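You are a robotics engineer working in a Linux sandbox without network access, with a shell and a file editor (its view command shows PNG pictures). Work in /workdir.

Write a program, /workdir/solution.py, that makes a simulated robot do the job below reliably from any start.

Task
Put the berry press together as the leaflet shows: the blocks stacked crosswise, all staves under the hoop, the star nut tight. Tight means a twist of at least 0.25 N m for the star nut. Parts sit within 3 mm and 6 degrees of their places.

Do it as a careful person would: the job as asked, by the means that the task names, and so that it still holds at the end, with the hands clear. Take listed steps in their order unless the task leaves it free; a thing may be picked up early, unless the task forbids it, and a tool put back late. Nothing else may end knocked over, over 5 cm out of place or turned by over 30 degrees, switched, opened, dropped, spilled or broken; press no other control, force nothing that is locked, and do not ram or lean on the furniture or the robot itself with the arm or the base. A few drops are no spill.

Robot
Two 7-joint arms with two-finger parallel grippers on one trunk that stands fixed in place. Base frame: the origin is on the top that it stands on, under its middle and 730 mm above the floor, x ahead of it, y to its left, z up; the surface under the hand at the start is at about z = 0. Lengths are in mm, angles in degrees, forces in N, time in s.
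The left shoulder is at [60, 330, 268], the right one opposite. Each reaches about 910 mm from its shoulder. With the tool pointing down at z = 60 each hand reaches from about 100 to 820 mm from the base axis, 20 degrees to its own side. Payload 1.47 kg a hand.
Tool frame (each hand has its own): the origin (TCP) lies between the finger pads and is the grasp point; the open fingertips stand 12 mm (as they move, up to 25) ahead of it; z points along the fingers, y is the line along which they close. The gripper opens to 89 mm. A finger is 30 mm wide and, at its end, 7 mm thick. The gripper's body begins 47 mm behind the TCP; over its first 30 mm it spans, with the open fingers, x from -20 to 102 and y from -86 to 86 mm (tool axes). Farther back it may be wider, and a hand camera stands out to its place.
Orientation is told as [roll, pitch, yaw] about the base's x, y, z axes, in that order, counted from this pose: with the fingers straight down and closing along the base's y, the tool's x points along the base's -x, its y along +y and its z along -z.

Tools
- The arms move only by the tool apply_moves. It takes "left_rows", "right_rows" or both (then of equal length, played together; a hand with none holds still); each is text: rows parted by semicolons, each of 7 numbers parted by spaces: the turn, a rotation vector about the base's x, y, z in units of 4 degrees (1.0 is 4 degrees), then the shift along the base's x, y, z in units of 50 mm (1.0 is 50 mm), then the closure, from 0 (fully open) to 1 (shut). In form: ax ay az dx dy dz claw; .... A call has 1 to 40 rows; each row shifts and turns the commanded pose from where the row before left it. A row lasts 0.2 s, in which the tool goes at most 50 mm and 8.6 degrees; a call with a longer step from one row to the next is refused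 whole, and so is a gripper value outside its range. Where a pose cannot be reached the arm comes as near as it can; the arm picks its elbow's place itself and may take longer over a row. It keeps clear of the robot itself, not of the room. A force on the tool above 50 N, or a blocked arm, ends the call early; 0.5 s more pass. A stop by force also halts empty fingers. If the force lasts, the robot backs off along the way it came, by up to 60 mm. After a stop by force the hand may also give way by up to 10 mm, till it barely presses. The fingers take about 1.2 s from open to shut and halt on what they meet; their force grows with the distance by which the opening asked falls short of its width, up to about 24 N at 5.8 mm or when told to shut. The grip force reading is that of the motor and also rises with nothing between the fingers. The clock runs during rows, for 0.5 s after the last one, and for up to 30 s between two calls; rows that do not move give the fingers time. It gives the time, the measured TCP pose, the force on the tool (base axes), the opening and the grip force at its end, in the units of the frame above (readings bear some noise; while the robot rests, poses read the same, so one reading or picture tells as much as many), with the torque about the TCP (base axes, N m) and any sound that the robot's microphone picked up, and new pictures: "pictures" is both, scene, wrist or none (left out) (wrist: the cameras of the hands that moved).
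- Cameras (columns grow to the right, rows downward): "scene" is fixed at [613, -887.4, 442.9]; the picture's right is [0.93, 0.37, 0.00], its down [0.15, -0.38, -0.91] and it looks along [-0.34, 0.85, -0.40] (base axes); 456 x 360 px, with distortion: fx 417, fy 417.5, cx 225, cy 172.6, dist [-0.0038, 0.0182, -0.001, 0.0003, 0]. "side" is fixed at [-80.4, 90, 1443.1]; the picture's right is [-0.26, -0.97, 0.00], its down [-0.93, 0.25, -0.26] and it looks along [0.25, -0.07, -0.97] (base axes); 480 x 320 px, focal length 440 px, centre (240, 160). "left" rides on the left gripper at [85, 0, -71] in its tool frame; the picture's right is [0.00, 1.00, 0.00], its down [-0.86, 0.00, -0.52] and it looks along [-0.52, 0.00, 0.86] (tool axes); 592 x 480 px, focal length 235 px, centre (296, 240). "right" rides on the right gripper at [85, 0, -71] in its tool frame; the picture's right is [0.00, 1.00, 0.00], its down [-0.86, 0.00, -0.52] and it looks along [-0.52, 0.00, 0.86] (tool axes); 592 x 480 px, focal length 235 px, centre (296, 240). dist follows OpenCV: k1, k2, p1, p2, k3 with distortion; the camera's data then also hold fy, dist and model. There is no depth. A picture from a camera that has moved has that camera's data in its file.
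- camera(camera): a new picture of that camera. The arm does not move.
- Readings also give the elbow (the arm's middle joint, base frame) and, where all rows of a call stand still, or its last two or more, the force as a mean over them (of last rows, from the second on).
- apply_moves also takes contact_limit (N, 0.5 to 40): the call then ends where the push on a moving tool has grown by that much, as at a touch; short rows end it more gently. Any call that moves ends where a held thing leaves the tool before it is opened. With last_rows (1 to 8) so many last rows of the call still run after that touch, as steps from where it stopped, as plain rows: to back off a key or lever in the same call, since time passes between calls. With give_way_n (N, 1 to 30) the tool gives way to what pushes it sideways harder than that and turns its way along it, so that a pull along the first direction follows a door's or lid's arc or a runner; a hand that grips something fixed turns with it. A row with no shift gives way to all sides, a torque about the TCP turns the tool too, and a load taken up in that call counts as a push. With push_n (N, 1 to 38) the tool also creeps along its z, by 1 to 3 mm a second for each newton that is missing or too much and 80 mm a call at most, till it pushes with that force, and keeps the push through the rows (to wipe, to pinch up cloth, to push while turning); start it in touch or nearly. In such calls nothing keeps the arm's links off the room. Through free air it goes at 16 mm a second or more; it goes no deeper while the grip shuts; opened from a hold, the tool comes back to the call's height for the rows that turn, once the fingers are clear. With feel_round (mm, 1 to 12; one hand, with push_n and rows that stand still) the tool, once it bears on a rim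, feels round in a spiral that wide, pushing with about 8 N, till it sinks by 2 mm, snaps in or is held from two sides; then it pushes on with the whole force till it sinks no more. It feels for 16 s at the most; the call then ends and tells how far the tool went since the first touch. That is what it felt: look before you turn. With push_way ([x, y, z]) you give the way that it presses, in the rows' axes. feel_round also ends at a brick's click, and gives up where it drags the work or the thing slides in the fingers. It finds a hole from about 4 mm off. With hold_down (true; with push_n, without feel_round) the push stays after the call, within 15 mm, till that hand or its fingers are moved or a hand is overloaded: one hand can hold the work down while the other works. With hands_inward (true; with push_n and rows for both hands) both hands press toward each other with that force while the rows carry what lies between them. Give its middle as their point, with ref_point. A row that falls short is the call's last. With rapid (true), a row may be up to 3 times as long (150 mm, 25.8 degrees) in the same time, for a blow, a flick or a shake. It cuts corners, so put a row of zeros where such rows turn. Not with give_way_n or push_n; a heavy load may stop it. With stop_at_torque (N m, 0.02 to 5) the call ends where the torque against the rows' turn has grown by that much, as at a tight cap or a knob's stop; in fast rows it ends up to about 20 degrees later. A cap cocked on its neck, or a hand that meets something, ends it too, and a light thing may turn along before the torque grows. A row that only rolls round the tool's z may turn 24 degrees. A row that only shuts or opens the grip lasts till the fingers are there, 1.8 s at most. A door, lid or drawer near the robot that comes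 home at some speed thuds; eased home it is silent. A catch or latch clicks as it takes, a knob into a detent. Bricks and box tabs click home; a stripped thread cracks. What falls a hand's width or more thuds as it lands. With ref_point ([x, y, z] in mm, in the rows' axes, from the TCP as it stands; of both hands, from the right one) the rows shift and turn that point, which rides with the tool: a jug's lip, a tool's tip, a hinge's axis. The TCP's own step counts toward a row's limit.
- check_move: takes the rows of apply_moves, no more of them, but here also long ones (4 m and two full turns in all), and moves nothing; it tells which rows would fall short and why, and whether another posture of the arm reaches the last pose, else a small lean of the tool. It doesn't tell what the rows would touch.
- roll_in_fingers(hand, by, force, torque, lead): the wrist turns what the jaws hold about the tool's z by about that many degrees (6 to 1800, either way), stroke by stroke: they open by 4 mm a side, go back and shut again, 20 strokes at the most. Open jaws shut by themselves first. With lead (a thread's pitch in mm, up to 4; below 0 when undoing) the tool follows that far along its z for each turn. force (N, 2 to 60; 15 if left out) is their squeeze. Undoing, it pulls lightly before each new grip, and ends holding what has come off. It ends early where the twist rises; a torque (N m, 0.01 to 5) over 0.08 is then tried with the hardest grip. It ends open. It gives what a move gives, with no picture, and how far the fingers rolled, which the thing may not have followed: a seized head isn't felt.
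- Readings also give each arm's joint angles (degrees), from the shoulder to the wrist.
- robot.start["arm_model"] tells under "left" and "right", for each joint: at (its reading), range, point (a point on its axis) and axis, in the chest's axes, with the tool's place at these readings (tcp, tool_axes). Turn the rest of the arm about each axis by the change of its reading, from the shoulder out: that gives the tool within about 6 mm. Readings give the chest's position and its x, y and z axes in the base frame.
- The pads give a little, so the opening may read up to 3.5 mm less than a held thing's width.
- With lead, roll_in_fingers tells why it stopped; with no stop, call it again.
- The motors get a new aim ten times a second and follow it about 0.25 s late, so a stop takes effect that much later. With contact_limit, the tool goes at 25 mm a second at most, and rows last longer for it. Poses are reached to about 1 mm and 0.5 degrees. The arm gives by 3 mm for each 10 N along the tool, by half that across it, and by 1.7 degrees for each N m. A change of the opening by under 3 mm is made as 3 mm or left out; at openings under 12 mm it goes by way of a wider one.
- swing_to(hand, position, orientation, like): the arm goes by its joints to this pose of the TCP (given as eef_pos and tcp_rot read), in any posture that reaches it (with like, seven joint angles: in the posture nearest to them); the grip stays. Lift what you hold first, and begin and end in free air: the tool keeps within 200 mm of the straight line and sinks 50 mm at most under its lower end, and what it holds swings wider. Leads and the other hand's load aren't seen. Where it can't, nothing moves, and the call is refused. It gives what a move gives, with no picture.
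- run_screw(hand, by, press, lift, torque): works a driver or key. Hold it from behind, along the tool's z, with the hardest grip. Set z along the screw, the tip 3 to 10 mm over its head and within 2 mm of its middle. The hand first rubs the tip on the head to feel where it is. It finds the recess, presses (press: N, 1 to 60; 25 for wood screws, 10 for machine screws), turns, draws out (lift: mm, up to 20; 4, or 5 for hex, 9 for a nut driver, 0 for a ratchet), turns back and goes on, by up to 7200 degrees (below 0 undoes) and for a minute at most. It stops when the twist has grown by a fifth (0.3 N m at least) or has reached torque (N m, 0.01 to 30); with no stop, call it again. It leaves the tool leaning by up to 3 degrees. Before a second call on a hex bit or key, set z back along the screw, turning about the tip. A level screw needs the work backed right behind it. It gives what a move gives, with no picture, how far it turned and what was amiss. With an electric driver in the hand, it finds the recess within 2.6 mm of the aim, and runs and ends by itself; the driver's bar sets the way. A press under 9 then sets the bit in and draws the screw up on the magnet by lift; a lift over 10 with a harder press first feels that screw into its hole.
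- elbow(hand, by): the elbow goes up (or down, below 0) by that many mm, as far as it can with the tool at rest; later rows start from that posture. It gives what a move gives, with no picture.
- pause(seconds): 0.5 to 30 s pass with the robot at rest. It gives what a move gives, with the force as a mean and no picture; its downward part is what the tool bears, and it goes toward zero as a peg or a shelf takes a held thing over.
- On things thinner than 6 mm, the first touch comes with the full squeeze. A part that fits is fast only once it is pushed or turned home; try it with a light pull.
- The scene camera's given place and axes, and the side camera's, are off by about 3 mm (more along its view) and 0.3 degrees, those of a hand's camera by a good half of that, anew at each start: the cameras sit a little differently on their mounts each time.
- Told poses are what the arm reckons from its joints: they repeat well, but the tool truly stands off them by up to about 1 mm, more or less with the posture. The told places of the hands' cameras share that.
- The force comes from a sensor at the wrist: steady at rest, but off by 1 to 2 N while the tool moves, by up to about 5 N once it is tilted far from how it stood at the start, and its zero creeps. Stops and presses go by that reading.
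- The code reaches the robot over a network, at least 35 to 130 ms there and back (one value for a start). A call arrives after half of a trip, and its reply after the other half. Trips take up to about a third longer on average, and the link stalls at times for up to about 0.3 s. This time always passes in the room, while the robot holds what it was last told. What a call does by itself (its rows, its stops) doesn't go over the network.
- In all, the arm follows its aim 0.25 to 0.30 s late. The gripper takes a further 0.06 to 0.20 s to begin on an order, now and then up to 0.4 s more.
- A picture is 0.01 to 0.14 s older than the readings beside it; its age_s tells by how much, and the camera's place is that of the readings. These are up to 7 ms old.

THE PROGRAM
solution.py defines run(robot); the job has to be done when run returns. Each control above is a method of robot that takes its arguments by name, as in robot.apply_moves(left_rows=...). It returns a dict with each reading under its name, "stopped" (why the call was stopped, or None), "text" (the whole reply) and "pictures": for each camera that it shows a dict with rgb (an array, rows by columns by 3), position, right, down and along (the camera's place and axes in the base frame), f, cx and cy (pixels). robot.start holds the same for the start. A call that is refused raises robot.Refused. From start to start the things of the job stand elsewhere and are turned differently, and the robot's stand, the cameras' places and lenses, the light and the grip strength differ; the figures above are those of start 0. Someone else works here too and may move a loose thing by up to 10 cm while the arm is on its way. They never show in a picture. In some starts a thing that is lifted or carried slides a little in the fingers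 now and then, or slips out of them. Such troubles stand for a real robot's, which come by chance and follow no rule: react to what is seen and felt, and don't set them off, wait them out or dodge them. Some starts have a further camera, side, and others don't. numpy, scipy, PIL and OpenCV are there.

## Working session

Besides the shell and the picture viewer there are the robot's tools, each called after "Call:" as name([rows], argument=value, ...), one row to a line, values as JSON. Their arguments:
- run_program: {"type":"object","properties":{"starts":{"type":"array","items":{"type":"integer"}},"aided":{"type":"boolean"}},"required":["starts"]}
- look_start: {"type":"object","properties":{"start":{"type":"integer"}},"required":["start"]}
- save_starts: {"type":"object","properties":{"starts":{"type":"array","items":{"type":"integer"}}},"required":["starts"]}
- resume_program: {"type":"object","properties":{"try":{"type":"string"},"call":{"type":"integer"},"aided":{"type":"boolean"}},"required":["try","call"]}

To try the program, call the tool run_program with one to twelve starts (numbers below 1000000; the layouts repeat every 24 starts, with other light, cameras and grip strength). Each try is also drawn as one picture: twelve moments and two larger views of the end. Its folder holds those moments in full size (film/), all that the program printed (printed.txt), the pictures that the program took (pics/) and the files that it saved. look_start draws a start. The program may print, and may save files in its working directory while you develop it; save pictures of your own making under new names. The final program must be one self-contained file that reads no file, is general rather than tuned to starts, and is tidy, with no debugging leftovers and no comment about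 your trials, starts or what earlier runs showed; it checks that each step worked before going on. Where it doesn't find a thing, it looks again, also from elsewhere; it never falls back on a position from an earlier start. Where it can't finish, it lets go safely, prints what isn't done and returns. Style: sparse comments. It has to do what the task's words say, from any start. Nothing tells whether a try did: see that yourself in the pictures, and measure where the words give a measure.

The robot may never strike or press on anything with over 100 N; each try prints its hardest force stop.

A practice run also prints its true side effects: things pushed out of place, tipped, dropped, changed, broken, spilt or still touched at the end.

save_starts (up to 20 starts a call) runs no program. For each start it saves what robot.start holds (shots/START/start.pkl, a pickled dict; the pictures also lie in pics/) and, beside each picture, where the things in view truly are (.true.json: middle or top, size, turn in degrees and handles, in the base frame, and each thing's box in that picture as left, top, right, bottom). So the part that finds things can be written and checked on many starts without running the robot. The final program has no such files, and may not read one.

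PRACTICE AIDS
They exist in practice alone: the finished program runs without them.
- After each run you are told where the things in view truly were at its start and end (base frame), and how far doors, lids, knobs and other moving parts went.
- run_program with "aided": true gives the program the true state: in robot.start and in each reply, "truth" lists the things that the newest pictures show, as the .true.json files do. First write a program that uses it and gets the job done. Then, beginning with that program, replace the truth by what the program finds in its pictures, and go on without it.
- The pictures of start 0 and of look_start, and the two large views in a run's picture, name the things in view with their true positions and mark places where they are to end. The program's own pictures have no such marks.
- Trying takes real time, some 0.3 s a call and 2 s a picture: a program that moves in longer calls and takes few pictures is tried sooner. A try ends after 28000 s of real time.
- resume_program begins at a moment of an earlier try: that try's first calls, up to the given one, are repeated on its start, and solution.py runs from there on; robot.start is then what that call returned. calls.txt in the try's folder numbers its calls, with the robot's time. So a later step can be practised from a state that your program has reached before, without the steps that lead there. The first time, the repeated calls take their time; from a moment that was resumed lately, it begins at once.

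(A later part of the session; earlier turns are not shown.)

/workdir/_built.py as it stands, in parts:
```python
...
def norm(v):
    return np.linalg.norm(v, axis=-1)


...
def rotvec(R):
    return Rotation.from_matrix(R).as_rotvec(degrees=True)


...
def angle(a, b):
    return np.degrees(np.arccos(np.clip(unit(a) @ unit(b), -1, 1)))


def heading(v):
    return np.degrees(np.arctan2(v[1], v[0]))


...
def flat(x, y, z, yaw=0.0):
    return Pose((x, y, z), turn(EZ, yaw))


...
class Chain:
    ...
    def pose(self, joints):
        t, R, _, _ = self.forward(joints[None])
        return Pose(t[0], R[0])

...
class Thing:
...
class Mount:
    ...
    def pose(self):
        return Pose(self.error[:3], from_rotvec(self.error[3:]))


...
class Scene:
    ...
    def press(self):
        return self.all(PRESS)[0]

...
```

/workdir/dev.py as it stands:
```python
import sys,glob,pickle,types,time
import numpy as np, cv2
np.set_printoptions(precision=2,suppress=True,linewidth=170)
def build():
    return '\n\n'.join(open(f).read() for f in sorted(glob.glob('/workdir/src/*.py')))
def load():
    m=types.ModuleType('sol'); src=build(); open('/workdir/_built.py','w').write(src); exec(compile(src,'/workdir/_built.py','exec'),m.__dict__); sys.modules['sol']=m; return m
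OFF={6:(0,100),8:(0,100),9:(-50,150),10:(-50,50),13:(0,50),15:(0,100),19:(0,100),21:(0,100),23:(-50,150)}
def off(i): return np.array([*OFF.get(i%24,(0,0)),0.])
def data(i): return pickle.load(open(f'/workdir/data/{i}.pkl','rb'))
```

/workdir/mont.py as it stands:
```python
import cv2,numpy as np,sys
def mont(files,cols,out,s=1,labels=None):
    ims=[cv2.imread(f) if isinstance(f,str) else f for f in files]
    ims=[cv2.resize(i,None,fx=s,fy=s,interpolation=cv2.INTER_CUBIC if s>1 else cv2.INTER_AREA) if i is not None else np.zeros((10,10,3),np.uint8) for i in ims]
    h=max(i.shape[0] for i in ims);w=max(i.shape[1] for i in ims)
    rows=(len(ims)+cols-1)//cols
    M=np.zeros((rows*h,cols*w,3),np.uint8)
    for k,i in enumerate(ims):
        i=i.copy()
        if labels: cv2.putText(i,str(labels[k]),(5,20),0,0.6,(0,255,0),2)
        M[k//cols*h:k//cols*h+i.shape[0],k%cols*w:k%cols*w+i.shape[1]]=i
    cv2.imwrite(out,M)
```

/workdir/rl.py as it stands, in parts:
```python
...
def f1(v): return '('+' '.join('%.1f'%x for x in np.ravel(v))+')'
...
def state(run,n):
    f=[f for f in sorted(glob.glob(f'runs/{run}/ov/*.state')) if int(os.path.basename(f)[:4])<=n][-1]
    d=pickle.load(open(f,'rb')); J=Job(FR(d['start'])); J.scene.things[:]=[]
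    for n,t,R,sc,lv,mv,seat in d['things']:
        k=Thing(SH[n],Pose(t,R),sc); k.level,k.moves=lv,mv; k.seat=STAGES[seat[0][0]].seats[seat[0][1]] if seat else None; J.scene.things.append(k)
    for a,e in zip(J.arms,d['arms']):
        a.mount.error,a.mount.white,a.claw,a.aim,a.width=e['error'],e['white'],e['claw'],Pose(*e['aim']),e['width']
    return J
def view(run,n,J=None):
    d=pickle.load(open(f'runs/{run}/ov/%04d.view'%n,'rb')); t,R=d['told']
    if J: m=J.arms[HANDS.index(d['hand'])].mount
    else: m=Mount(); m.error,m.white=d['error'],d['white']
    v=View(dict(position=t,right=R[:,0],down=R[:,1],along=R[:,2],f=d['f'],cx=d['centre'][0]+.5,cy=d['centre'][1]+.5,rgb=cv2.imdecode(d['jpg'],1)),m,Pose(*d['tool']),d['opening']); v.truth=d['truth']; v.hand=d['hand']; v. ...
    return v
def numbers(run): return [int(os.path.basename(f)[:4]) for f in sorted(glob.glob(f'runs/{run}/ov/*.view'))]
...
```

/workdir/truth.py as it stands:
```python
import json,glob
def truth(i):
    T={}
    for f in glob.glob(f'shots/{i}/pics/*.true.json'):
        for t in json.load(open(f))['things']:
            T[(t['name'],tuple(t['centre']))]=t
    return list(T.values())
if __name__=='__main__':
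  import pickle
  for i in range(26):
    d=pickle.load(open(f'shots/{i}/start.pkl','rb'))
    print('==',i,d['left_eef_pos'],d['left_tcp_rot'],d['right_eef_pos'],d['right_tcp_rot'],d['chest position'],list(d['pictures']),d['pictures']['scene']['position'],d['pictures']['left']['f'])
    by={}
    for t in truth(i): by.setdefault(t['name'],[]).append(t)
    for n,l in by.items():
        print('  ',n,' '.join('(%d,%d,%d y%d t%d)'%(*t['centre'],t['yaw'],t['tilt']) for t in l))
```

```bash
cd /workdir; ./lg 023_start1 286 335 all | head -90; ls runs/023_start1/ov | sed -n '/^029/p;/^03[0-2]/p' | tr '\n' ' '
```

```text
 286   484  477       . apply r (339.5 -74.4 163.7) (-0.1 0.2 -135.3) F (0.3 0.5 -2.1) op 58.1 j7 -3 
 287   490  487       . apply r (339.6 -74.4 131.6) (-0.1 0.2 -135.4) F (0.0 0.5 -2.0) op 58.1 j7 -3 stopped in row 28 (right hand): TOUCH
 287   490  487   LOWER  calls 1 height 0.2 side (0.0 0.0)
 288   491  490       . apply r (339.7 -74.3 131.8) (-0.1 0.3 -135.4) F (-0.1 0.3 0.0) op 69.6 j7 -3 
 289   493  491       . apply r (339.4 -74.8 181.0) (-0.1 0.3 -135.4) F (0.2 0.3 -0.5) op 69.6 j7 -3 
 290   493  492    refine thrust disc (339.8 -72.9 112.3) y-135.0 t0.0 sc0.65L moved (0.3 0.2 -0.0) 0.0 ERR(-0.2 1.1 -0.7) true y-15.0 t0 
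 290   493  492    press moved (-0.1 -0.2 0.0) 0.03 
 290   493  492   CHECK thrust disc (339.8 -72.9 112.3) y-135.0 t0.0 sc0.65L seated (1.4 0.0) ERR(-0.2 1.1 -0.7) true y-15.0 t0 
 290   493  492 PLAN staves 0.0s stave (493.8 -50.5 57.8) y4.0 t180.0 sc0.75L right final to (359.2 -134.6 90.5) gap 30.0 11.1 cost 0.5 0.0 0.5 w 12 op 34 24 tilt 0 0
 291   494  492       . apply r (339.9 -74.7 192.8) (-0.1 0.3 -135.4) F (0.0 0.1 -0.4) op 69.6 j7 -3 
 292   496  494       . swing r (494.5 -50.8 270.9) (-0.1 -0.4 -176.1) F (0.1 0.4 -0.2) op 69.6 j7 29 
 295   501  498       . apply r (493.6 -50.7 159.9) (0.0 -0.3 -176.0) F (0.0 0.4 0.0) op 33.7 j7 29 
 296   501  499    refine stave (494.2 -50.6 57.8) y-176.1 t0.0 sc0.61L moved (0.4 -0.1 0.0) 0.1 ERR(0.2 0.4 -0.2) true y4.0 t0 
 297   504  501       . apply r (493.9 -50.4 110.0) (0.0 -0.3 -176.0) F (0.1 0.3 -0.2) op 33.7 j7 29 
 298   506  504       . apply r (494.2 -50.4 111.1) (-0.1 -0.3 -176.0) F (0.1 0.3 -0.2) op 11.8 j7 29 
 299   509  508       . apply r (493.4 -51.0 270.9) (0.0 -0.3 -176.0) F (0.2 0.4 -0.6) op 11.8 j7 29 
 300   510  510       . swing r (358.6 -134.5 269.6) (-0.2 -0.1 -162.1) F (0.2 0.3 -0.6) op 11.8 j7 15 
 302   510  511    load stave (358.7 -133.9 216.2) y-162.0 t0.2 sc0.45L in hand (0.1 -0.3 0.0) (-0.0 -0.1 -0.2) ERR(0.7 1.1 0.2) true y18.0 t0
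 302   510  511    press moved (-0.1 -0.2 0.0) 0.09 
 303   516  517       . apply r (358.6 -134.3 154.8) (-0.2 0.0 -162.1) F (0.2 0.1 -0.3) op 11.8 j7 14 
 304   516  518    load stave (358.9 -133.7 101.4) y-162.0 t0.2 sc0.49L in hand (0.2 0.0 0.1) (0.0 -0.1 0.0) ERR(-0.1 0.3 -0.6) true y18.0 t0
 304   516  518    press moved (0.2 0.6 0.0) 0.04 
 304   516  518 TROUBLE the stave has slid in the fingers
 305   517  520       . apply r (358.6 -134.2 155.0) (-0.2 0.0 -162.1) F (0.1 0.1 -0.4) op 11.8 j7 14 
 305   517  520   REPLAN put 20
 306   519  522       . apply r (358.8 -134.9 270.8) (-0.2 -0.1 -162.1) F (0.3 0.3 -0.4) op 11.8 j7 15 
 307   520  523       . swing r (359.2 -132.8 264.1) (-0.2 0.0 -162.1) F (0.2 0.4 -0.5) op 11.8 j7 15 
 309   520  524    load stave (359.5 -131.9 210.7) y-161.8 t0.2 sc0.44L in hand (0.0 -0.3 0.0) (-0.0 -0.0 -0.2) ERR(0.5 1.1 -0.3) true y18.0 t0
 309   520  524    press moved (-1.3 0.0 -0.0) 0.05 
 309   520  524 TROUBLE the stave has slid in the fingers
 310   521  525       . apply r (359.2 -132.9 264.2) (-0.2 0.0 -162.1) F (0.1 0.5 -0.5) op 11.8 j7 15 
 310   521  525   REPLAN put 20
 311   523  528       . swing r (408.3 -74.4 250.7) (0.0 -0.2 -90.4) F (0.3 0.1 -0.4) op 11.8 j7 -53 
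 313   523  529    load stave (407.8 -73.6 197.2) y-90.1 t0.1 sc0.41L in hand (0.4 0.0 0.1) (0.0 -0.0 0.0) ERR(-0.2 0.4 -0.8) true y90.0 t0
 313   523  529    press moved (-0.5 -0.5 0.0) 0.16 
 313   523  529 TROUBLE the stave has slid in the fingers
 314   525  530       . apply r (408.1 -74.5 250.8) (0.0 -0.1 -90.5) F (0.3 0.1 -0.5) op 11.8 j7 -53 
 314   525  530   REPLAN put 20
 315   526  531       . swing r (418.8 -74.6 219.8) (0.0 -0.2 -89.9) F (0.3 0.3 -0.4) op 11.8 j7 -54 
 317   526  532    load stave (418.1 -73.9 166.3) y-89.5 t0.0 sc0.47L in hand (-0.1 -0.1 -0.0) (0.0 0.1 -0.1) ERR(-0.9 1.1 -0.7) true y90.0 t0
 317   526  532    press moved (0.0 0.0 0.0) 0.00 could not make out or take hold of: base
 317   526  532 TROUBLE could not make out or take hold of: base
 318   527  533       . apply r (418.7 -74.9 220.4) (0.0 -0.2 -89.9) F (0.3 0.3 -0.5) op 11.8 j7 -54 
 318   527  533   REPLAN put 0
 319   529  535       . swing r (364.6 74.4 271.5) (-0.2 -0.1 -120.3) F (0.4 -0.2 -0.2) op 11.8 j7 -6 
 321   529  536    load stave (364.2 75.6 218.0) y-119.9 t0.2 sc0.56L in hand (0.1 -0.1 0.0) (0.0 0.1 -0.1) ERR(-0.8 1.6 -1.0) true y60.0 t0
 322   536  543       . apply r (365.4 74.1 123.0) (-0.2 0.0 -120.3) F (0.3 0.2 -0.5) op 11.8 j7 -5 
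 323   536  544    load stave (365.4 75.1 69.5) y-120.2 t0.3 sc0.49L in hand (-0.1 0.4 -0.0) (-0.0 0.0 0.3) ERR(0.4 1.1 -0.5) true y60.0 t0
 324   537  545       . apply r (365.1 74.0 124.3) (0.2 -0.3 -120.3) F (0.3 0.1 -0.3) op 11.8 j7 -4 
 325   541  550       . apply r (365.2 74.3 111.1) (0.2 -0.3 -120.3) F (0.2 0.3 0.3) op 11.8 j7 -4 stopped in row 14 (right hand): TOUCH
 325   541  550   LOWER  calls 1 height -0.4 side (0.0 0.0)
 326   542  554       . apply r (365.2 74.3 111.0) (0.2 -0.3 -120.3) F (0.2 0.1 -0.1) op 24.8 j7 -4 
 327   544  559       . apply r (364.8 74.2 161.1) (0.2 -0.2 -120.3) F (0.3 0.1 0.0) op 24.8 j7 -5 
 328   544  560    refine stave (365.9 75.6 58.0) y-122.0 t0.0 sc0.51L moved (0.6 0.7 0.0) 2.0 ERR(0.9 1.6 -0.0) true y60.0 t0 
 328   544  560   CHECK stave (365.9 75.6 58.0) y-122.0 t0.0 sc0.51L aside  ERR(0.9 1.6 -0.0) true y60.0 t0 
 328   544  560 FIND [array([322.43, -74.12,  42.35])]
 329   545  561       . apply r (364.6 74.1 193.3) (0.2 -0.2 -120.3) F (0.2 0.3 -0.4) op 24.8 j7 -5 
 330   548  562       . swing r (269.2 -470.2 349.8) (-0.2 0.0 80.0) F (0.1 0.3 -0.4) op 24.8 j7 66 
 332   550  564       . apply l (268.6 129.7 223.0) (0.4 35.0 0.2) F (-1.0 -0.6 0.7) op 85.8 j7 169 
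 335   553  566       . apply l (468.4 130.0 243.8) (0.0 12.2 -0.1) F (-0.7 -0.4 0.8) op 85.8 j7 165 
0290.view 0290_plan.state 0290_refine.jpg 0294.view 0296.view 0296_refine.jpg 0302.view 0302_load.jpg 0304.view 0304_load.jpg 0309.view 0309_load.jpg 0313.view 0313_load.jpg 0317.view 0317_load.jpg 0321.view 0321_load.jpg 0323.view 0323_load.jpg 0328.view 0328_refine.jpg 
```

```bash
cd /workdir; ./lg 023_start0 180 235 all | head -90
```

```text
 180   304  289       . apply r (340.6 -49.2 196.3) (-0.1 -14.3 -90.1) F (0.0 -0.5 0.4) op 85.9 j7 -35 
 181   307  291       . swing r (269.6 -469.9 349.5) (-0.1 0.0 80.0) F (0.0 -0.3 -0.3) op 85.9 j7 66 
 182   309  293       . swing l (203.4 346.5 198.5) (-0.3 -44.9 -164.3) F (0.0 -0.4 0.0) op 60.0 j7 4 
 185   315  297       . apply l (203.9 346.6 84.7) (-0.4 -44.9 -164.0) F (-0.2 -0.4 0.2) op 88.9 j7 3 
 186   315  298    refine block (190.1 342.6 20.9) y-74.6 t0.0 sc0.61L moved (-0.2 -0.6 -0.1) 0.2 ERR(0.1 -1.4 -0.1) true y106.0 t0 
 187   318  300       . apply l (203.2 346.0 34.1) (-0.2 -45.0 -164.4) F (0.0 0.0 0.3) op 88.9 j7 2 
 188   320  305       . apply l (203.2 346.0 34.2) (-0.2 -45.0 -164.4) F (0.1 0.0 0.5) op 74.1 j7 2 
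 189   323  309       . apply l (203.2 346.1 198.8) (-0.1 -45.0 -164.6) F (-0.1 -0.2 -0.6) op 74.1 j7 4 
 190   326  312       . swing l (340.9 -109.9 199.5) (-0.2 -45.2 89.8) F (-0.6 0.2 -0.6) op 74.1 j7 -28 
 192   326  313    load block (341.0 -96.8 185.5) y179.3 t0.4 sc0.57L in hand (1.0 0.0 0.2) (-0.0 -0.1 0.4) ERR(-0.0 0.2 -1.5) true y0.0 t0
 192   326  313    press moved (-2.6 -1.1 -0.0) 0.66 
 193   331  319       . apply l (339.0 -109.3 92.0) (-0.4 -44.9 91.1) F (-0.5 0.1 -0.7) op 74.1 j7 -22 
 194   331  319    load block (338.9 -99.1 77.0) y-179.4 t8.4 sc0.46L in hand (2.6 -0.0 -1.4) (-0.4 8.3 0.0) ERR(-0.1 -2.1 -3.0) true y1.0 t0
 194   331  319    press moved (1.2 -1.1 -0.0) 0.60 
 195   333  321       . apply l (339.4 -110.6 92.7) (-1.4 -53.3 92.0) F (-0.6 0.2 -0.3) op 74.1 j7 -26 
 196   333  322    load block (339.4 -98.3 79.3) y-179.2 t0.1 sc0.47L in hand (0.0 0.0 0.0) (0.0 0.0 0.0) ERR(-0.6 -1.3 -3.7) true y1.0 t8
 196   333  322    press moved (0.7 -0.9 -0.0) 0.29 
 197   334  323       . apply l (340.2 -109.8 91.4) (-1.3 -53.6 92.5) F (-0.7 0.2 -0.4) op 74.1 j7 -28 
 198   337  329       . apply l (340.5 -110.0 80.8) (-1.1 -53.7 92.4) F (-0.7 0.2 0.4) op 74.1 j7 -28 stopped in row 13 (left hand): TOUCH
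 198   337  329   LOWER  calls 1 height -1.1 side (0.0 0.0)
 199   338  332       . apply l (340.7 -110.3 80.6) (-1.2 -53.6 92.3) F (-0.8 0.4 -0.2) op 85.9 j7 -28 
 200   340  333       . apply l (338.9 -109.1 130.7) (-1.5 -53.3 92.6) F (-0.9 0.4 -0.5) op 85.9 j7 -32 
 201   340  334    refine block (339.9 -97.2 67.8) y-169.0 t3.3 sc0.62 moved (-0.3 0.4 -0.8) 10.2 ERR(-1.1 -2.2 -1.2) true y2.0 t0 
 201   340  334    press moved (-0.8 1.3 -0.0) 0.34 
 202   341  335       . apply l (339.1 -109.0 130.7) (-1.5 -53.3 92.7) F (-0.8 0.6 -0.5) op 85.9 j7 -32 
 202   341  335   CHECK block (339.9 -97.2 67.8) y-169.0 t3.3 sc0.62 NOT SEATED (1.0 10.5) ERR(-1.1 -2.2 -1.2) true y2.0 t0 the left hand did not get through
 202   341  335 TROUBLE the left hand did not get through
 202   341  337 PLAN lower blocks 2.4s block (339.9 -97.2 67.8) y-169.0 t3.3 sc0.62 right final to (339.5 -97.4 71.1) gap 8.1 11.8 cost 5.2 1.5 2.0 w 74 op 89.0 86 tilt 17 15
 203   346  340       . swing l (393.5 61.5 371.9) (-14.5 -36.2 146.9) F (-0.7 -0.1 -0.4) op 85.9 j7 -1 
 204   347  341       . swing l (427.9 268.0 467.8) (-14.1 -20.6 -169.3) F (-0.1 0.3 -0.4) op 85.9 j7 18 
 205   349  342       . swing l (270.4 470.4 349.3) (0.2 -0.1 -79.8) F (0.1 0.1 -0.5) op 85.9 j7 66 
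 206   353  344       . swing r (343.5 -102.0 201.2) (-2.5 17.4 -79.6) F (0.1 0.7 -0.2) op 85.9 j7 -82 
 209   357  348       . apply r (343.7 -102.8 136.1) (-2.6 17.4 -79.6) F (0.2 0.9 -0.4) op 88.9 j7 -88 
 210   357  349    refine block (341.3 -96.6 67.9) y7.2 t3.2 sc0.34 moved (1.4 0.6 0.1) 3.8 ERR(0.3 -1.6 -1.1) true y2.0 t0 
 211   360  351       . apply r (342.6 -102.3 85.9) (-2.3 17.4 -83.6) F (0.1 1.0 -0.2) op 88.9 j7 -91 
 212   362  356       . apply r (342.9 -102.3 86.3) (-2.3 17.5 -83.6) F (0.1 0.9 -0.1) op 75.6 j7 -91 
 213   364  359       . apply r (344.1 -102.0 200.8) (-2.3 17.5 -83.6) F (0.0 0.9 -0.8) op 75.6 j7 -79 
 214   365  360       . swing r (338.9 -102.4 199.4) (0.2 15.0 -88.7) F (0.3 0.7 -0.6) op 75.6 j7 -68 
 216   365  361    load block (338.8 -95.1 179.1) y-1.3 t4.2 sc0.31 in hand (1.8 0.0 2.2) (-0.9 4.3 2.5) ERR(-0.2 -0.1 -2.9) true y-4.0 t3
 216   365  361    press moved (1.5 1.7 0.0) 0.84 
 217   370  367       . apply r (340.9 -102.2 99.0) (-0.2 11.0 -87.4) F (0.1 0.5 -0.6) op 75.6 j7 -71 
 218   370  367    load block (339.6 -82.6 76.3) y-0.0 t9.1 sc0.27 in hand (13.2 -0.3 4.5) (0.5 9.0 0.2) ERR(-0.4 13.4 -4.7) true y-2.0 t7
 218   370  367    press moved (-0.0 0.0 0.0) 0.05 
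 219   372  369       . apply r (342.6 -111.6 104.6) (0.2 2.0 -87.3) F (0.1 0.2 -0.5) op 75.6 j7 -58 
 220   372  370    load block (340.8 -80.4 85.9) y-1.2 t20.3 sc0.22 in hand (15.6 -0.0 -6.3) (-0.4 20.2 1.3) 
 220   372  370    press moved (0.1 -0.1 0.0) 0.02 
 221   373  371       . apply r (342.7 -117.8 106.7) (-0.8 -18.5 -85.7) F (0.2 -0.6 0.1) op 75.6 j7 -39 
 222   373  372    load block (340.0 -91.6 71.9) y-0.6 t18.8 sc0.18 in hand (5.5 -0.1 4.9) (-0.4 18.9 0.8) 
 222   373  372    press moved (-0.0 0.2 0.0) 0.12 
 223   375  374       . apply r (342.1 -108.8 120.4) (-1.1 -37.1 -84.9) F (0.4 -1.1 0.4) op 75.6 j7 -28 
 224   379  380       . apply r (342.8 -108.6 104.2) (-1.1 -37.0 -84.9) F (0.0 -1.1 1.5) op 75.6 j7 -27 stopped in row 15 (right hand): TOUCH
 224   379  380   LOWER  calls 1 height -5.8 side (0.0 0.0)
 225   380  385       . apply r (342.7 -108.6 104.2) (-1.1 -37.0 -84.9) F (0.2 -1.0 0.9) op 85.5 j7 -27 
 226   382  388       . apply r (343.0 -109.1 154.0) (-1.1 -37.0 -84.9) F (0.5 -1.1 0.7) op 85.5 j7 -30 
 227   382  389    refine block (340.6 -96.0 68.6) y0.5 t0.1 sc0.08L moved (-0.1 -1.2 -0.0) 0.6 ERR(-2.4 14.0 1.6) true y12.0 t90 
 227   382  389    press moved (-0.2 0.1 -0.0) 0.07 
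 228   383  389       . apply r (343.3 -109.2 197.7) (-1.1 -36.9 -84.9) F (0.5 -1.1 0.9) op 85.5 j7 -34 
 229   383  390    refine block (340.3 -96.0 68.6) y0.0 t0.1 sc0.11L moved (-0.3 -0.0 -0.0) 0.4 ERR(-2.7 14.0 1.6) true y12.0 t90 
 229   383  390    press moved (0.1 -0.0 0.0) 0.02 
 229   383  390   CHECK block (340.3 -96.0 68.6) y0.0 t0.1 sc0.11L NOT SEATED (0.7 0.2) ERR(-2.7 14.0 1.6) true y12.0 t90 could not make out or take hold of: block
 229   383  390 TROUBLE could not make out or take hold of: block
 229   383  390 FIND [array([340.25, -96.01,  68.64])]
 230   386  392       . swing r (269.5 -470.2 350.5) (-0.2 0.0 79.8) F (0.2 0.1 0.1) op 85.5 j7 67 
 232   390  395       . apply l (268.4 129.9 223.4) (0.1 34.8 -0.2) F (-0.2 -0.1 -0.2) op 85.9 j7 169 
 235   392  397       . apply l (467.7 130.9 242.9) (0.1 12.1 -0.2) F (0.0 0.0 -0.5) op 85.9 j7 165 
```

```bash
cd /workdir; python -c "
from mont import mont
r='runs/023_start1/ov/'
mont([r+'0302_load.jpg',r+'0304_load.jpg',r+'0313_load.jpg',r+'0317_load.jpg'],2,'v/a.png',0.7)
r='runs/023_start0/ov/'
mont([r+'0192_load.jpg',r+'0194_load.jpg',r+'0201_refine.jpg',r+'0218_load.jpg'],2,'v/b.png',0.7)
"
```

```text
(no output)
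```

View /workdir/v/a.png

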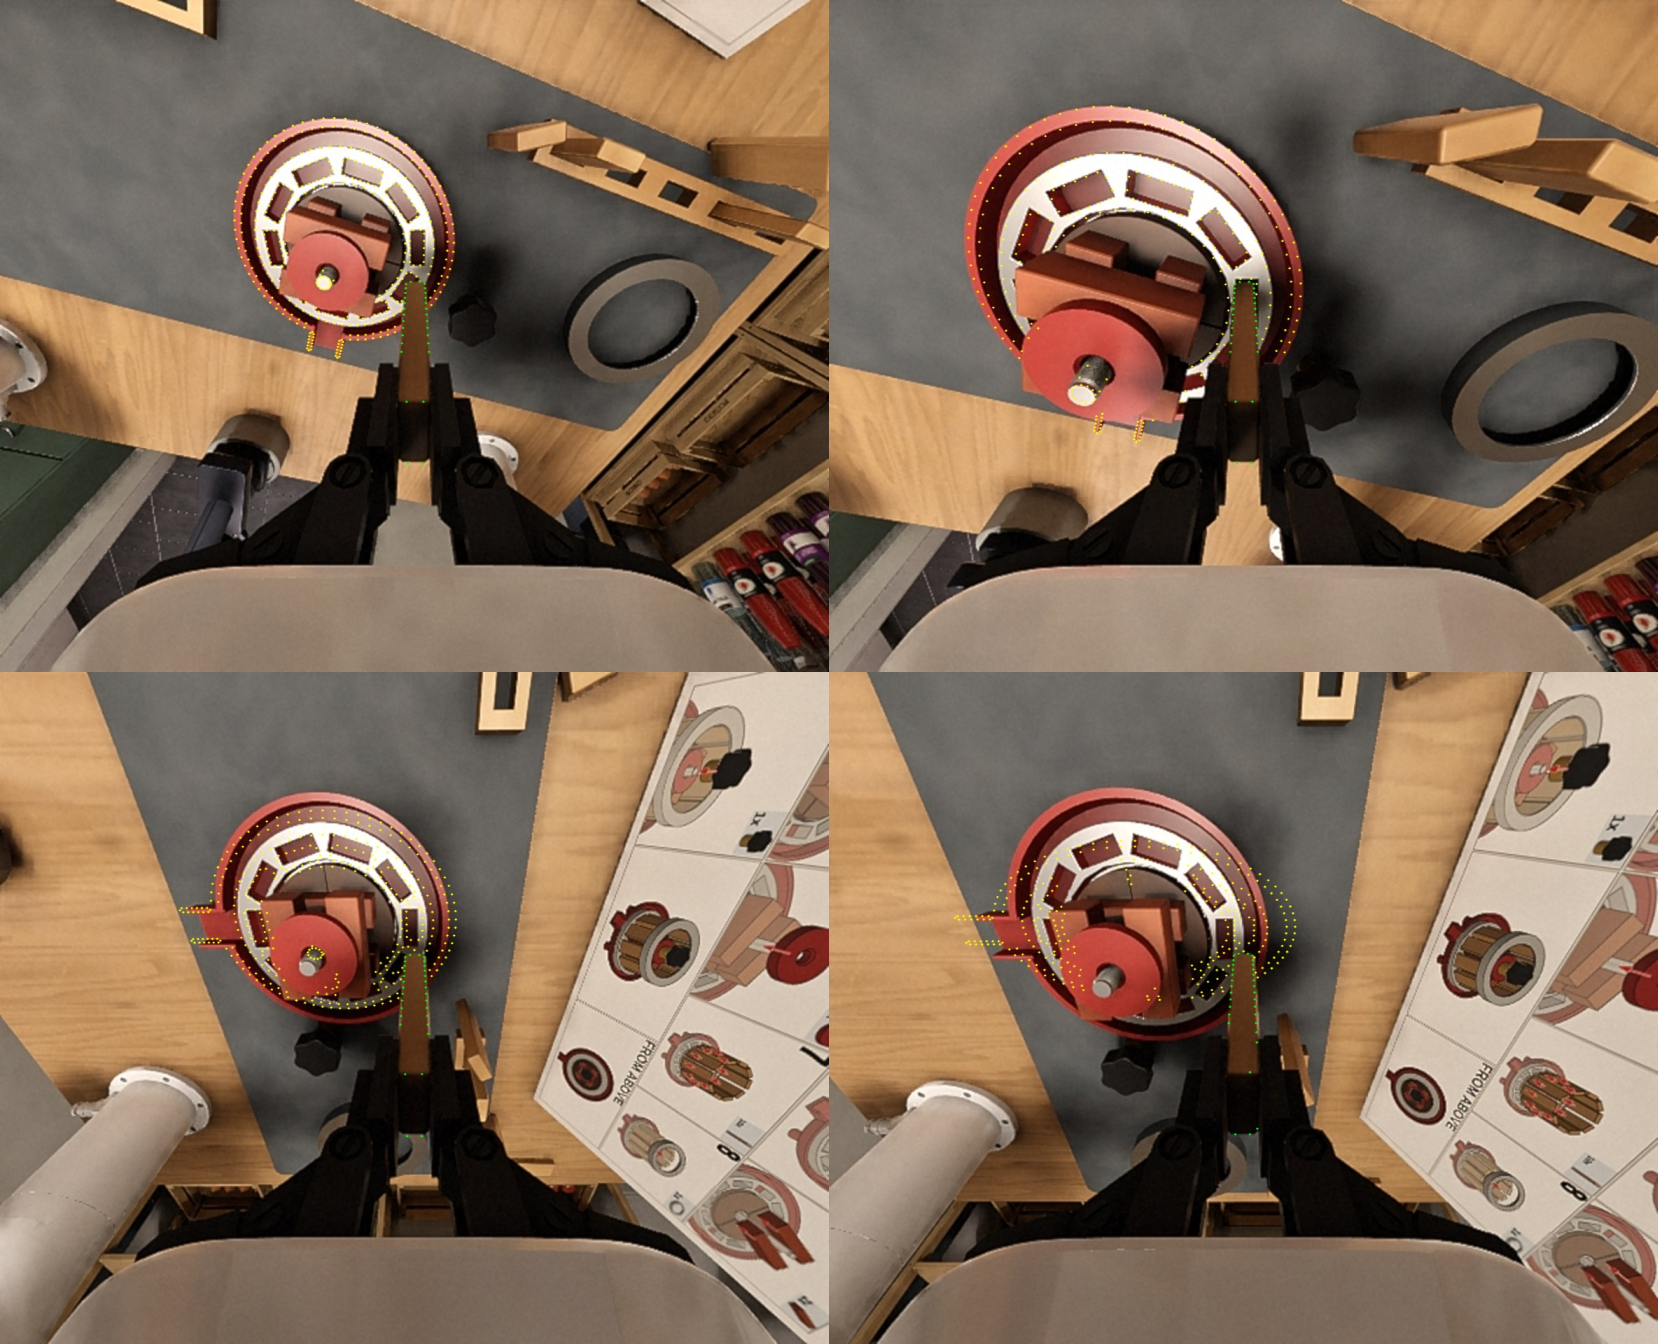

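View /workdir/v/b.png

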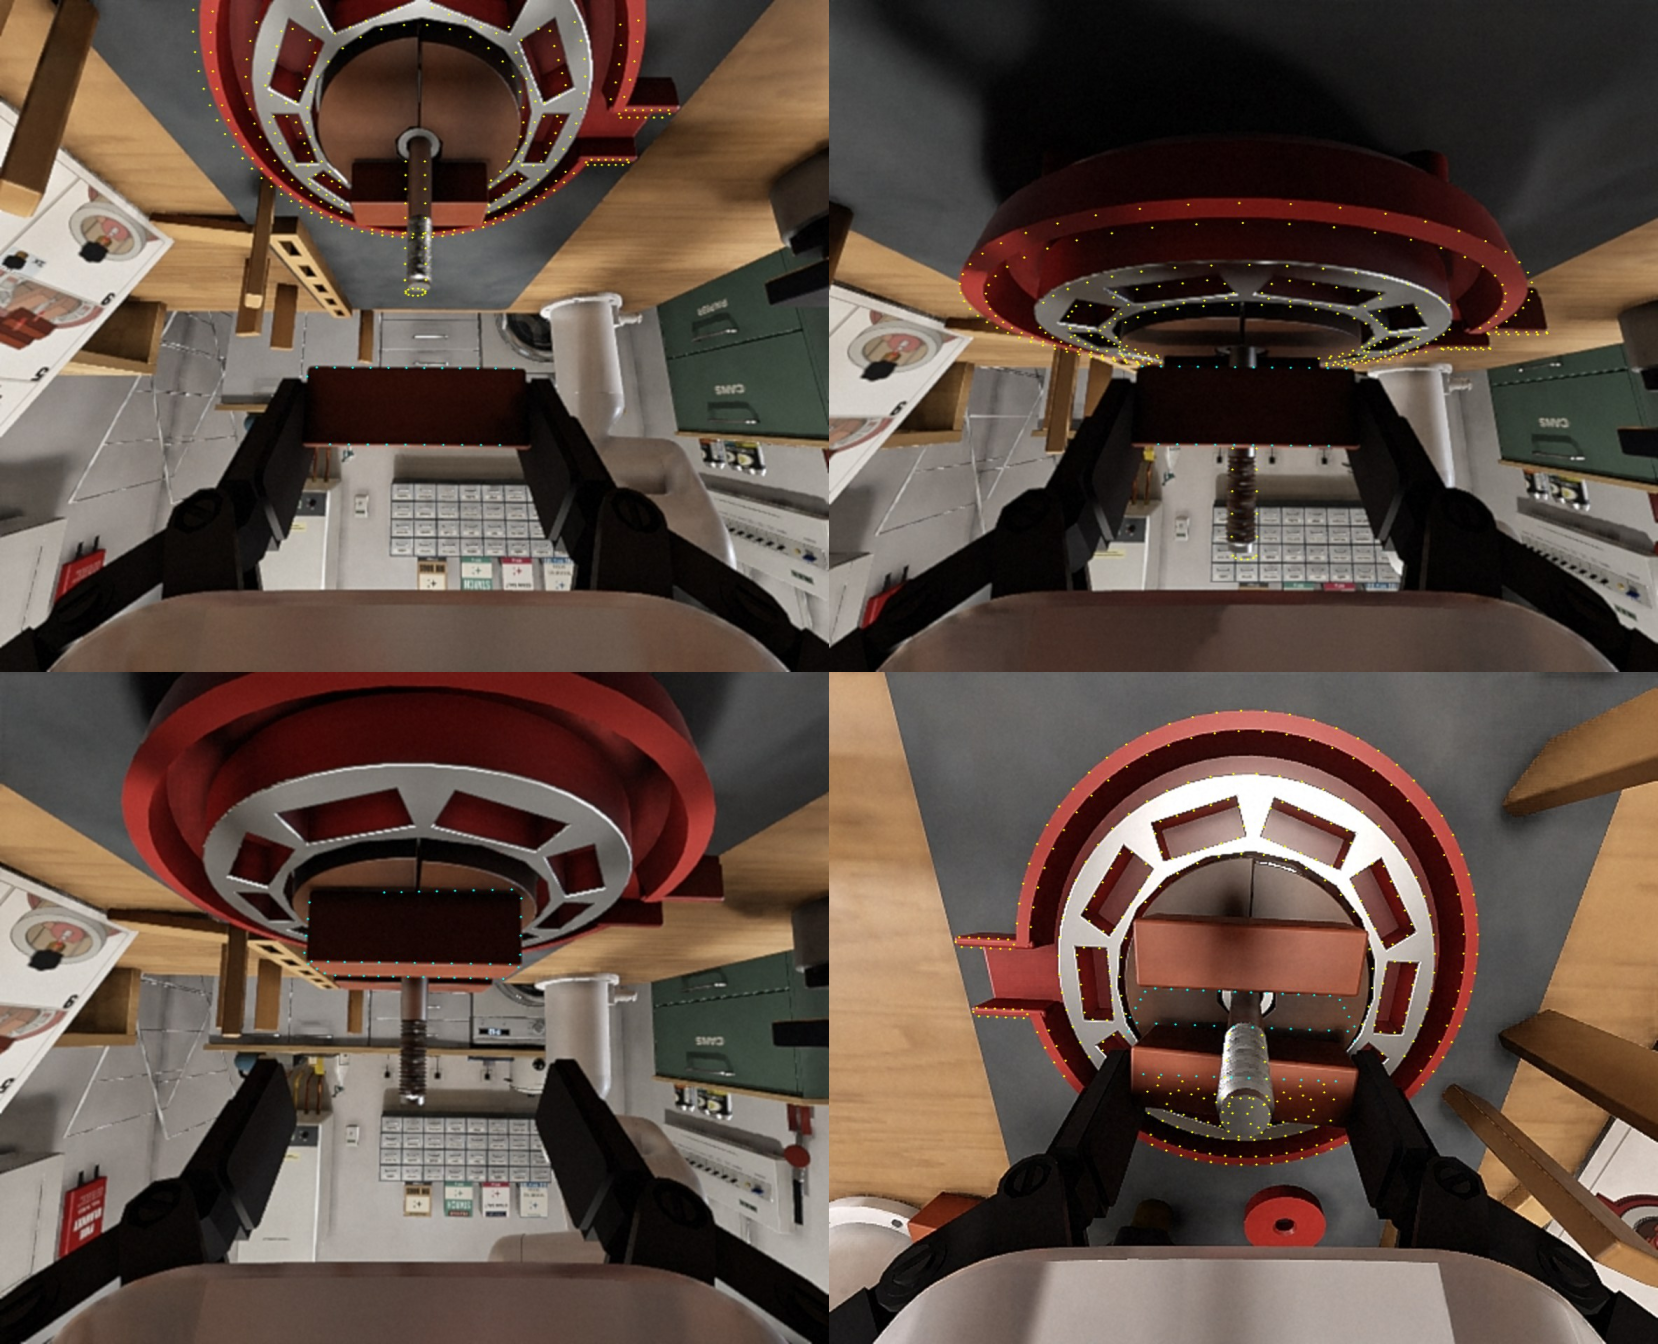

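```bash
cd /workdir; cat vt.py; cat > /tmp/a.py <<'E'
import sys; sys.path.insert(0,'/workdir')
from rl import *
for run in ('023_start1','023_start0'):
    for f in sorted(glob.glob(f'runs/{run}/ov/*.state'))[:14]:
        n=int(os.path.basename(f)[:4]); J=state(run,n); P=J.scene.press.pose
        print(run,n,f1(P.t),'%.2f'%heading(P.R[:,0]),'tilt %.2f'%angle(P.R[:,2],EZ),'%.1e'%np.abs(P.R@P.R.T-np.eye(3)).max())
run='023_start0'
J=state(run,185)
print([f1(a.mount.error*[1,1,1,10,10,10]) for a in J.arms])
for n in [n for n in numbers(run) if 90<n<220]:
    v=view(run,n,J); p=Thing(PRESS,flat(340,-75,8))
    if norm(v.pose.t[:2]-p.pose.t[:2])>220: continue
    m=fit(p,[v],[],SLIDING,(6,6,5,4,3,2,2)); s=f1(p.pose.t-(340,-75,8))+' %.2f sc %.2f'%(heading(p.pose.R[:,0]),p.score)
    m=fit(p,[v],[],ANY,(6,6,5,4,3,2,2))
    print(n,v.hand,'tilt %.0f'%angle(v.tool.R[:,2],-EZ),'z %.0f'%v.tool.t[2],s,'| free',f1(p.pose.t-(340,-75,8)),f1(rotvec(p.pose.R)),'sc %.2f'%p.score,len(m.index))
E
python /tmp/a.py
```

```text
import dev,pickle,time,cv2,numpy as np
from mont import mont
S=dev.load(); globals().update({k:v for k,v in S.__dict__.items() if not k.startswith('__')})
from truth import truth
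def mkview(p,M):
    tool=Pose(p['pos'],Rotation.from_euler('xyz',p['rot'],degrees=True).as_matrix()@DOWN)
    v=View(p,M[p['hand']],tool,p['opening']); v.tag=p.get('tag'); return v
def views_of(i):
    M={h:Mount() for h in HANDS}
    return [mkview(p,M) for p in dev.data(i)],M
COL={'stave':(0,255,0),'block':(255,255,0),'base':(0,255,255)}
def draw(view,things,s=2,mask=True):
    im=view.rgb[...,::-1].copy()
    if mask: im[~view.free]=(im[~view.free]*.6+(60,0,0)).astype(np.uint8)
    im=cv2.resize(im,None,fx=s,fy=s,interpolation=cv2.INTER_CUBIC)
    for t in things:
        m=Match(t,[view],things)
        for u,v in view.project(t.pose(t.shape.points[m.index])):
            cv2.circle(im,(int(((u+.5)*s-.5)*16),int(((v+.5)*s-.5)*16)),14,COL.get(t.shape.name,(255,0,255)),-1,cv2.LINE_AA,4)
    return im
def desc(t):
    R=t.pose.R; return '%-11s %s yaw %6.1f tilt %5.1f sc %.2f'%(t.shape.name,t.pose.t.round(1),heading(R[:,0]),angle(R[:,2],EZ),t.score)
SH={s.name:s for s in (STAND,PRESS,UNDERLAY,RACK,BOARD,HOOP,STRAINER,DISC,PLATE,NUT,BLOCK,STAVE)}
def found(i):
    V,M=views_of(i); L,E=pickle.load(open(f'/workdir/data/found{i}.pkl','rb'))
    for h in M: M[h].error=E[h]
    return V,[Thing(SH[n],Pose(t,R),s) for n,t,R,s in L]
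023_start1 99 (339.9 -74.6 8.0) -0.05 tilt 0.04 7.8e-16
023_start1 120 (339.3 -74.6 8.0) -0.12 tilt 0.04 2.0e-14
023_start1 139 (340.1 -75.0 8.0) 0.01 tilt 0.04 5.3e-13
023_start1 159 (339.5 -74.2 8.0) -0.22 tilt 0.04 1.4e-11
023_start1 177 (339.6 -74.3 8.0) -0.15 tilt 0.03 3.9e-10
023_start1 185 (339.6 -74.3 8.0) -0.15 tilt 0.03 3.9e-10
023_start1 205 (339.9 -73.8 8.0) -0.25 tilt 0.03 3.2e-08
023_start1 223 (339.7 -73.9 8.0) -0.29 tilt 0.03 8.5e-07
023_start1 242 (340.1 -75.0 8.0) 0.04 tilt 0.03 2.3e-05
023_start1 251 (340.1 -75.0 8.0) 0.04 tilt 0.03 2.3e-05
023_start1 270 (340.4 -75.0 8.0) -0.03 tilt 0.03 6.2e-04
023_start1 290 (339.3 -74.0 8.0) -0.01 tilt 0.03 1.7e-02
023_start1 353 (340.0 -74.7 8.0) -0.00 tilt 0.04 1.5e+00
023_start1 386 (340.0 -74.6 8.0) -0.09 tilt 0.25 5.4e+00
023_start0 99 (340.3 -75.5 8.1) -0.02 tilt 0.09 1.1e-15
023_start0 120 (340.6 -75.8 8.1) -0.03 tilt 0.09 3.1e-14
023_start0 139 (339.1 -75.7 8.1) 0.19 tilt 0.10 8.5e-13
023_start0 159 (339.2 -75.6 8.1) -0.16 tilt 0.09 2.3e-11
023_start0 179 (340.7 -74.5 8.1) -0.26 tilt 0.09 6.2e-10
023_start0 202 (339.1 -76.3 8.1) 0.94 tilt 0.09 5.0e-08
023_start0 411 (340.6 -74.3 8.1) -0.13 tilt 0.09 3.7e-05
['(-0.7 0.6 1.6 -3.5 0.2 1.3)', '(0.4 1.2 -1.6 1.7 -1.6 -0.9)']
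92 left tilt 3 z 194 (-0.9 -1.1 -0.0) -0.05 sc 0.88 | free (-1.0 -1.3 -0.6) (-0.3 0.3 -0.0) sc 0.89 436
96 left tilt 13 z 189 (-1.0 -0.6 0.0) -0.04 sc 0.91 | free (-1.1 -0.6 0.1) (0.1 0.4 -0.0) sc 0.91 418
99 left tilt 3 z 277 (1.0 -0.4 0.0) 0.12 sc 0.85 | free (1.1 -0.2 1.8) (-0.1 -0.5 0.1) sc 0.88 436
102 left tilt 30 z 201 (-0.6 -0.7 0.0) 0.06 sc 0.81 | free (-0.8 -0.9 0.1) (-0.4 0.3 0.0) sc 0.83 231
104 left tilt 30 z 92 (0.6 -0.2 0.0) 0.32 sc 0.83 | free (0.6 0.2 0.1) (0.2 -0.0 0.3) sc 0.82 81
111 left tilt 30 z 202 (0.0 -1.0 0.0) -0.24 sc 0.38 | free (0.2 -0.6 0.5) (0.9 -0.4 -0.4) sc 0.39 325
113 left tilt 30 z 174 (0.3 -0.9 0.0) -0.17 sc 0.47 | free (0.3 -0.8 0.4) (-0.1 0.1 -0.0) sc 0.47 329
120 left tilt 29 z 120 (0.6 -0.9 0.0) -0.03 sc 0.88 | free (0.6 -0.9 0.1) (0.0 0.1 0.0) sc 0.88 326
132 left tilt 12 z 201 (-1.4 -0.6 0.0) -0.01 sc 0.77 | free (-1.5 -0.6 0.1) (0.0 0.3 0.2) sc 0.77 436
134 left tilt 12 z 95 (-0.5 -0.8 -0.0) 0.34 sc 0.63 | free (-0.9 -0.4 -0.4) (0.3 0.2 0.3) sc 0.67 329
139 left tilt 12 z 123 (-0.9 -0.8 -0.0) 0.14 sc 0.80 | free (-1.1 -0.5 -0.2) (0.3 0.3 0.3) sc 0.82 380
151 left tilt 0 z 200 (-0.8 -1.3 -0.0) -0.13 sc 0.69 | free (-0.7 -1.6 -0.4) (-0.3 -0.2 -0.0) sc 0.70 413
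153 left tilt 1 z 98 (-0.5 -0.7 -0.0) -0.22 sc 0.66 | free (-0.2 -1.0 -0.5) (-0.3 -0.2 0.1) sc 0.69 315
159 left tilt 1 z 130 (-0.8 -0.7 -0.0) -0.12 sc 0.80 | free (-0.6 -1.1 -0.5) (-0.4 -0.0 0.0) sc 0.82 361
172 right tilt 15 z 200 (0.8 0.6 0.0) -0.16 sc 0.85 | free (1.0 0.6 0.0) (-0.0 -0.4 -0.0) sc 0.86 436
174 right tilt 15 z 97 (0.5 0.3 0.0) -0.36 sc 0.62 | free (0.5 0.4 0.1) (0.0 -0.2 -0.2) sc 0.62 351
179 right tilt 14 z 138 (0.7 0.4 0.0) -0.22 sc 0.81 | free (0.7 0.4 0.0) (-0.0 -0.1 -0.1) sc 0.81 436
192 left tilt 45 z 200 (-2.0 -0.8 -0.0) 0.31 sc 0.62 | free (-2.2 -0.1 -0.9) (0.3 0.4 0.3) sc 0.70 360
194 left tilt 45 z 92 (-0.5 -1.9 -0.0) 0.64 sc 0.45 | free (-1.5 -0.7 -1.0) (0.0 0.4 0.7) sc 0.59 412
196 left tilt 53 z 93 (0.0 -2.9 -0.0) 0.94 sc 0.48 | free (-1.4 0.3 -1.0) (0.2 0.5 2.7) sc 0.57 370
201 left tilt 53 z 131 (-1.4 -0.7 -0.0) 0.71 sc 0.37 | free (-2.1 0.2 -1.1) (0.3 0.4 0.5) sc 0.54 423
208 right tilt 18 z 201 (0.8 0.2 0.0) -0.12 sc 0.91 | free (0.8 0.2 0.6) (-0.0 -0.1 -0.1) sc 0.91 418
210 right tilt 18 z 136 (0.7 -0.1 0.0) -0.30 sc 0.85 | free (0.7 -0.0 0.6) (-0.1 0.0 -0.3) sc 0.88 409
216 right tilt 15 z 199 (0.7 0.3 0.0) -0.03 sc 0.76 | free (0.6 0.2 0.6) (-0.0 0.0 -0.1) sc 0.76 418
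218 right tilt 11 z 99 (0.6 0.4 0.0) 0.08 sc 0.66 | free (0.6 0.4 0.6) (-0.2 -0.0 0.0) sc 0.72 391
```

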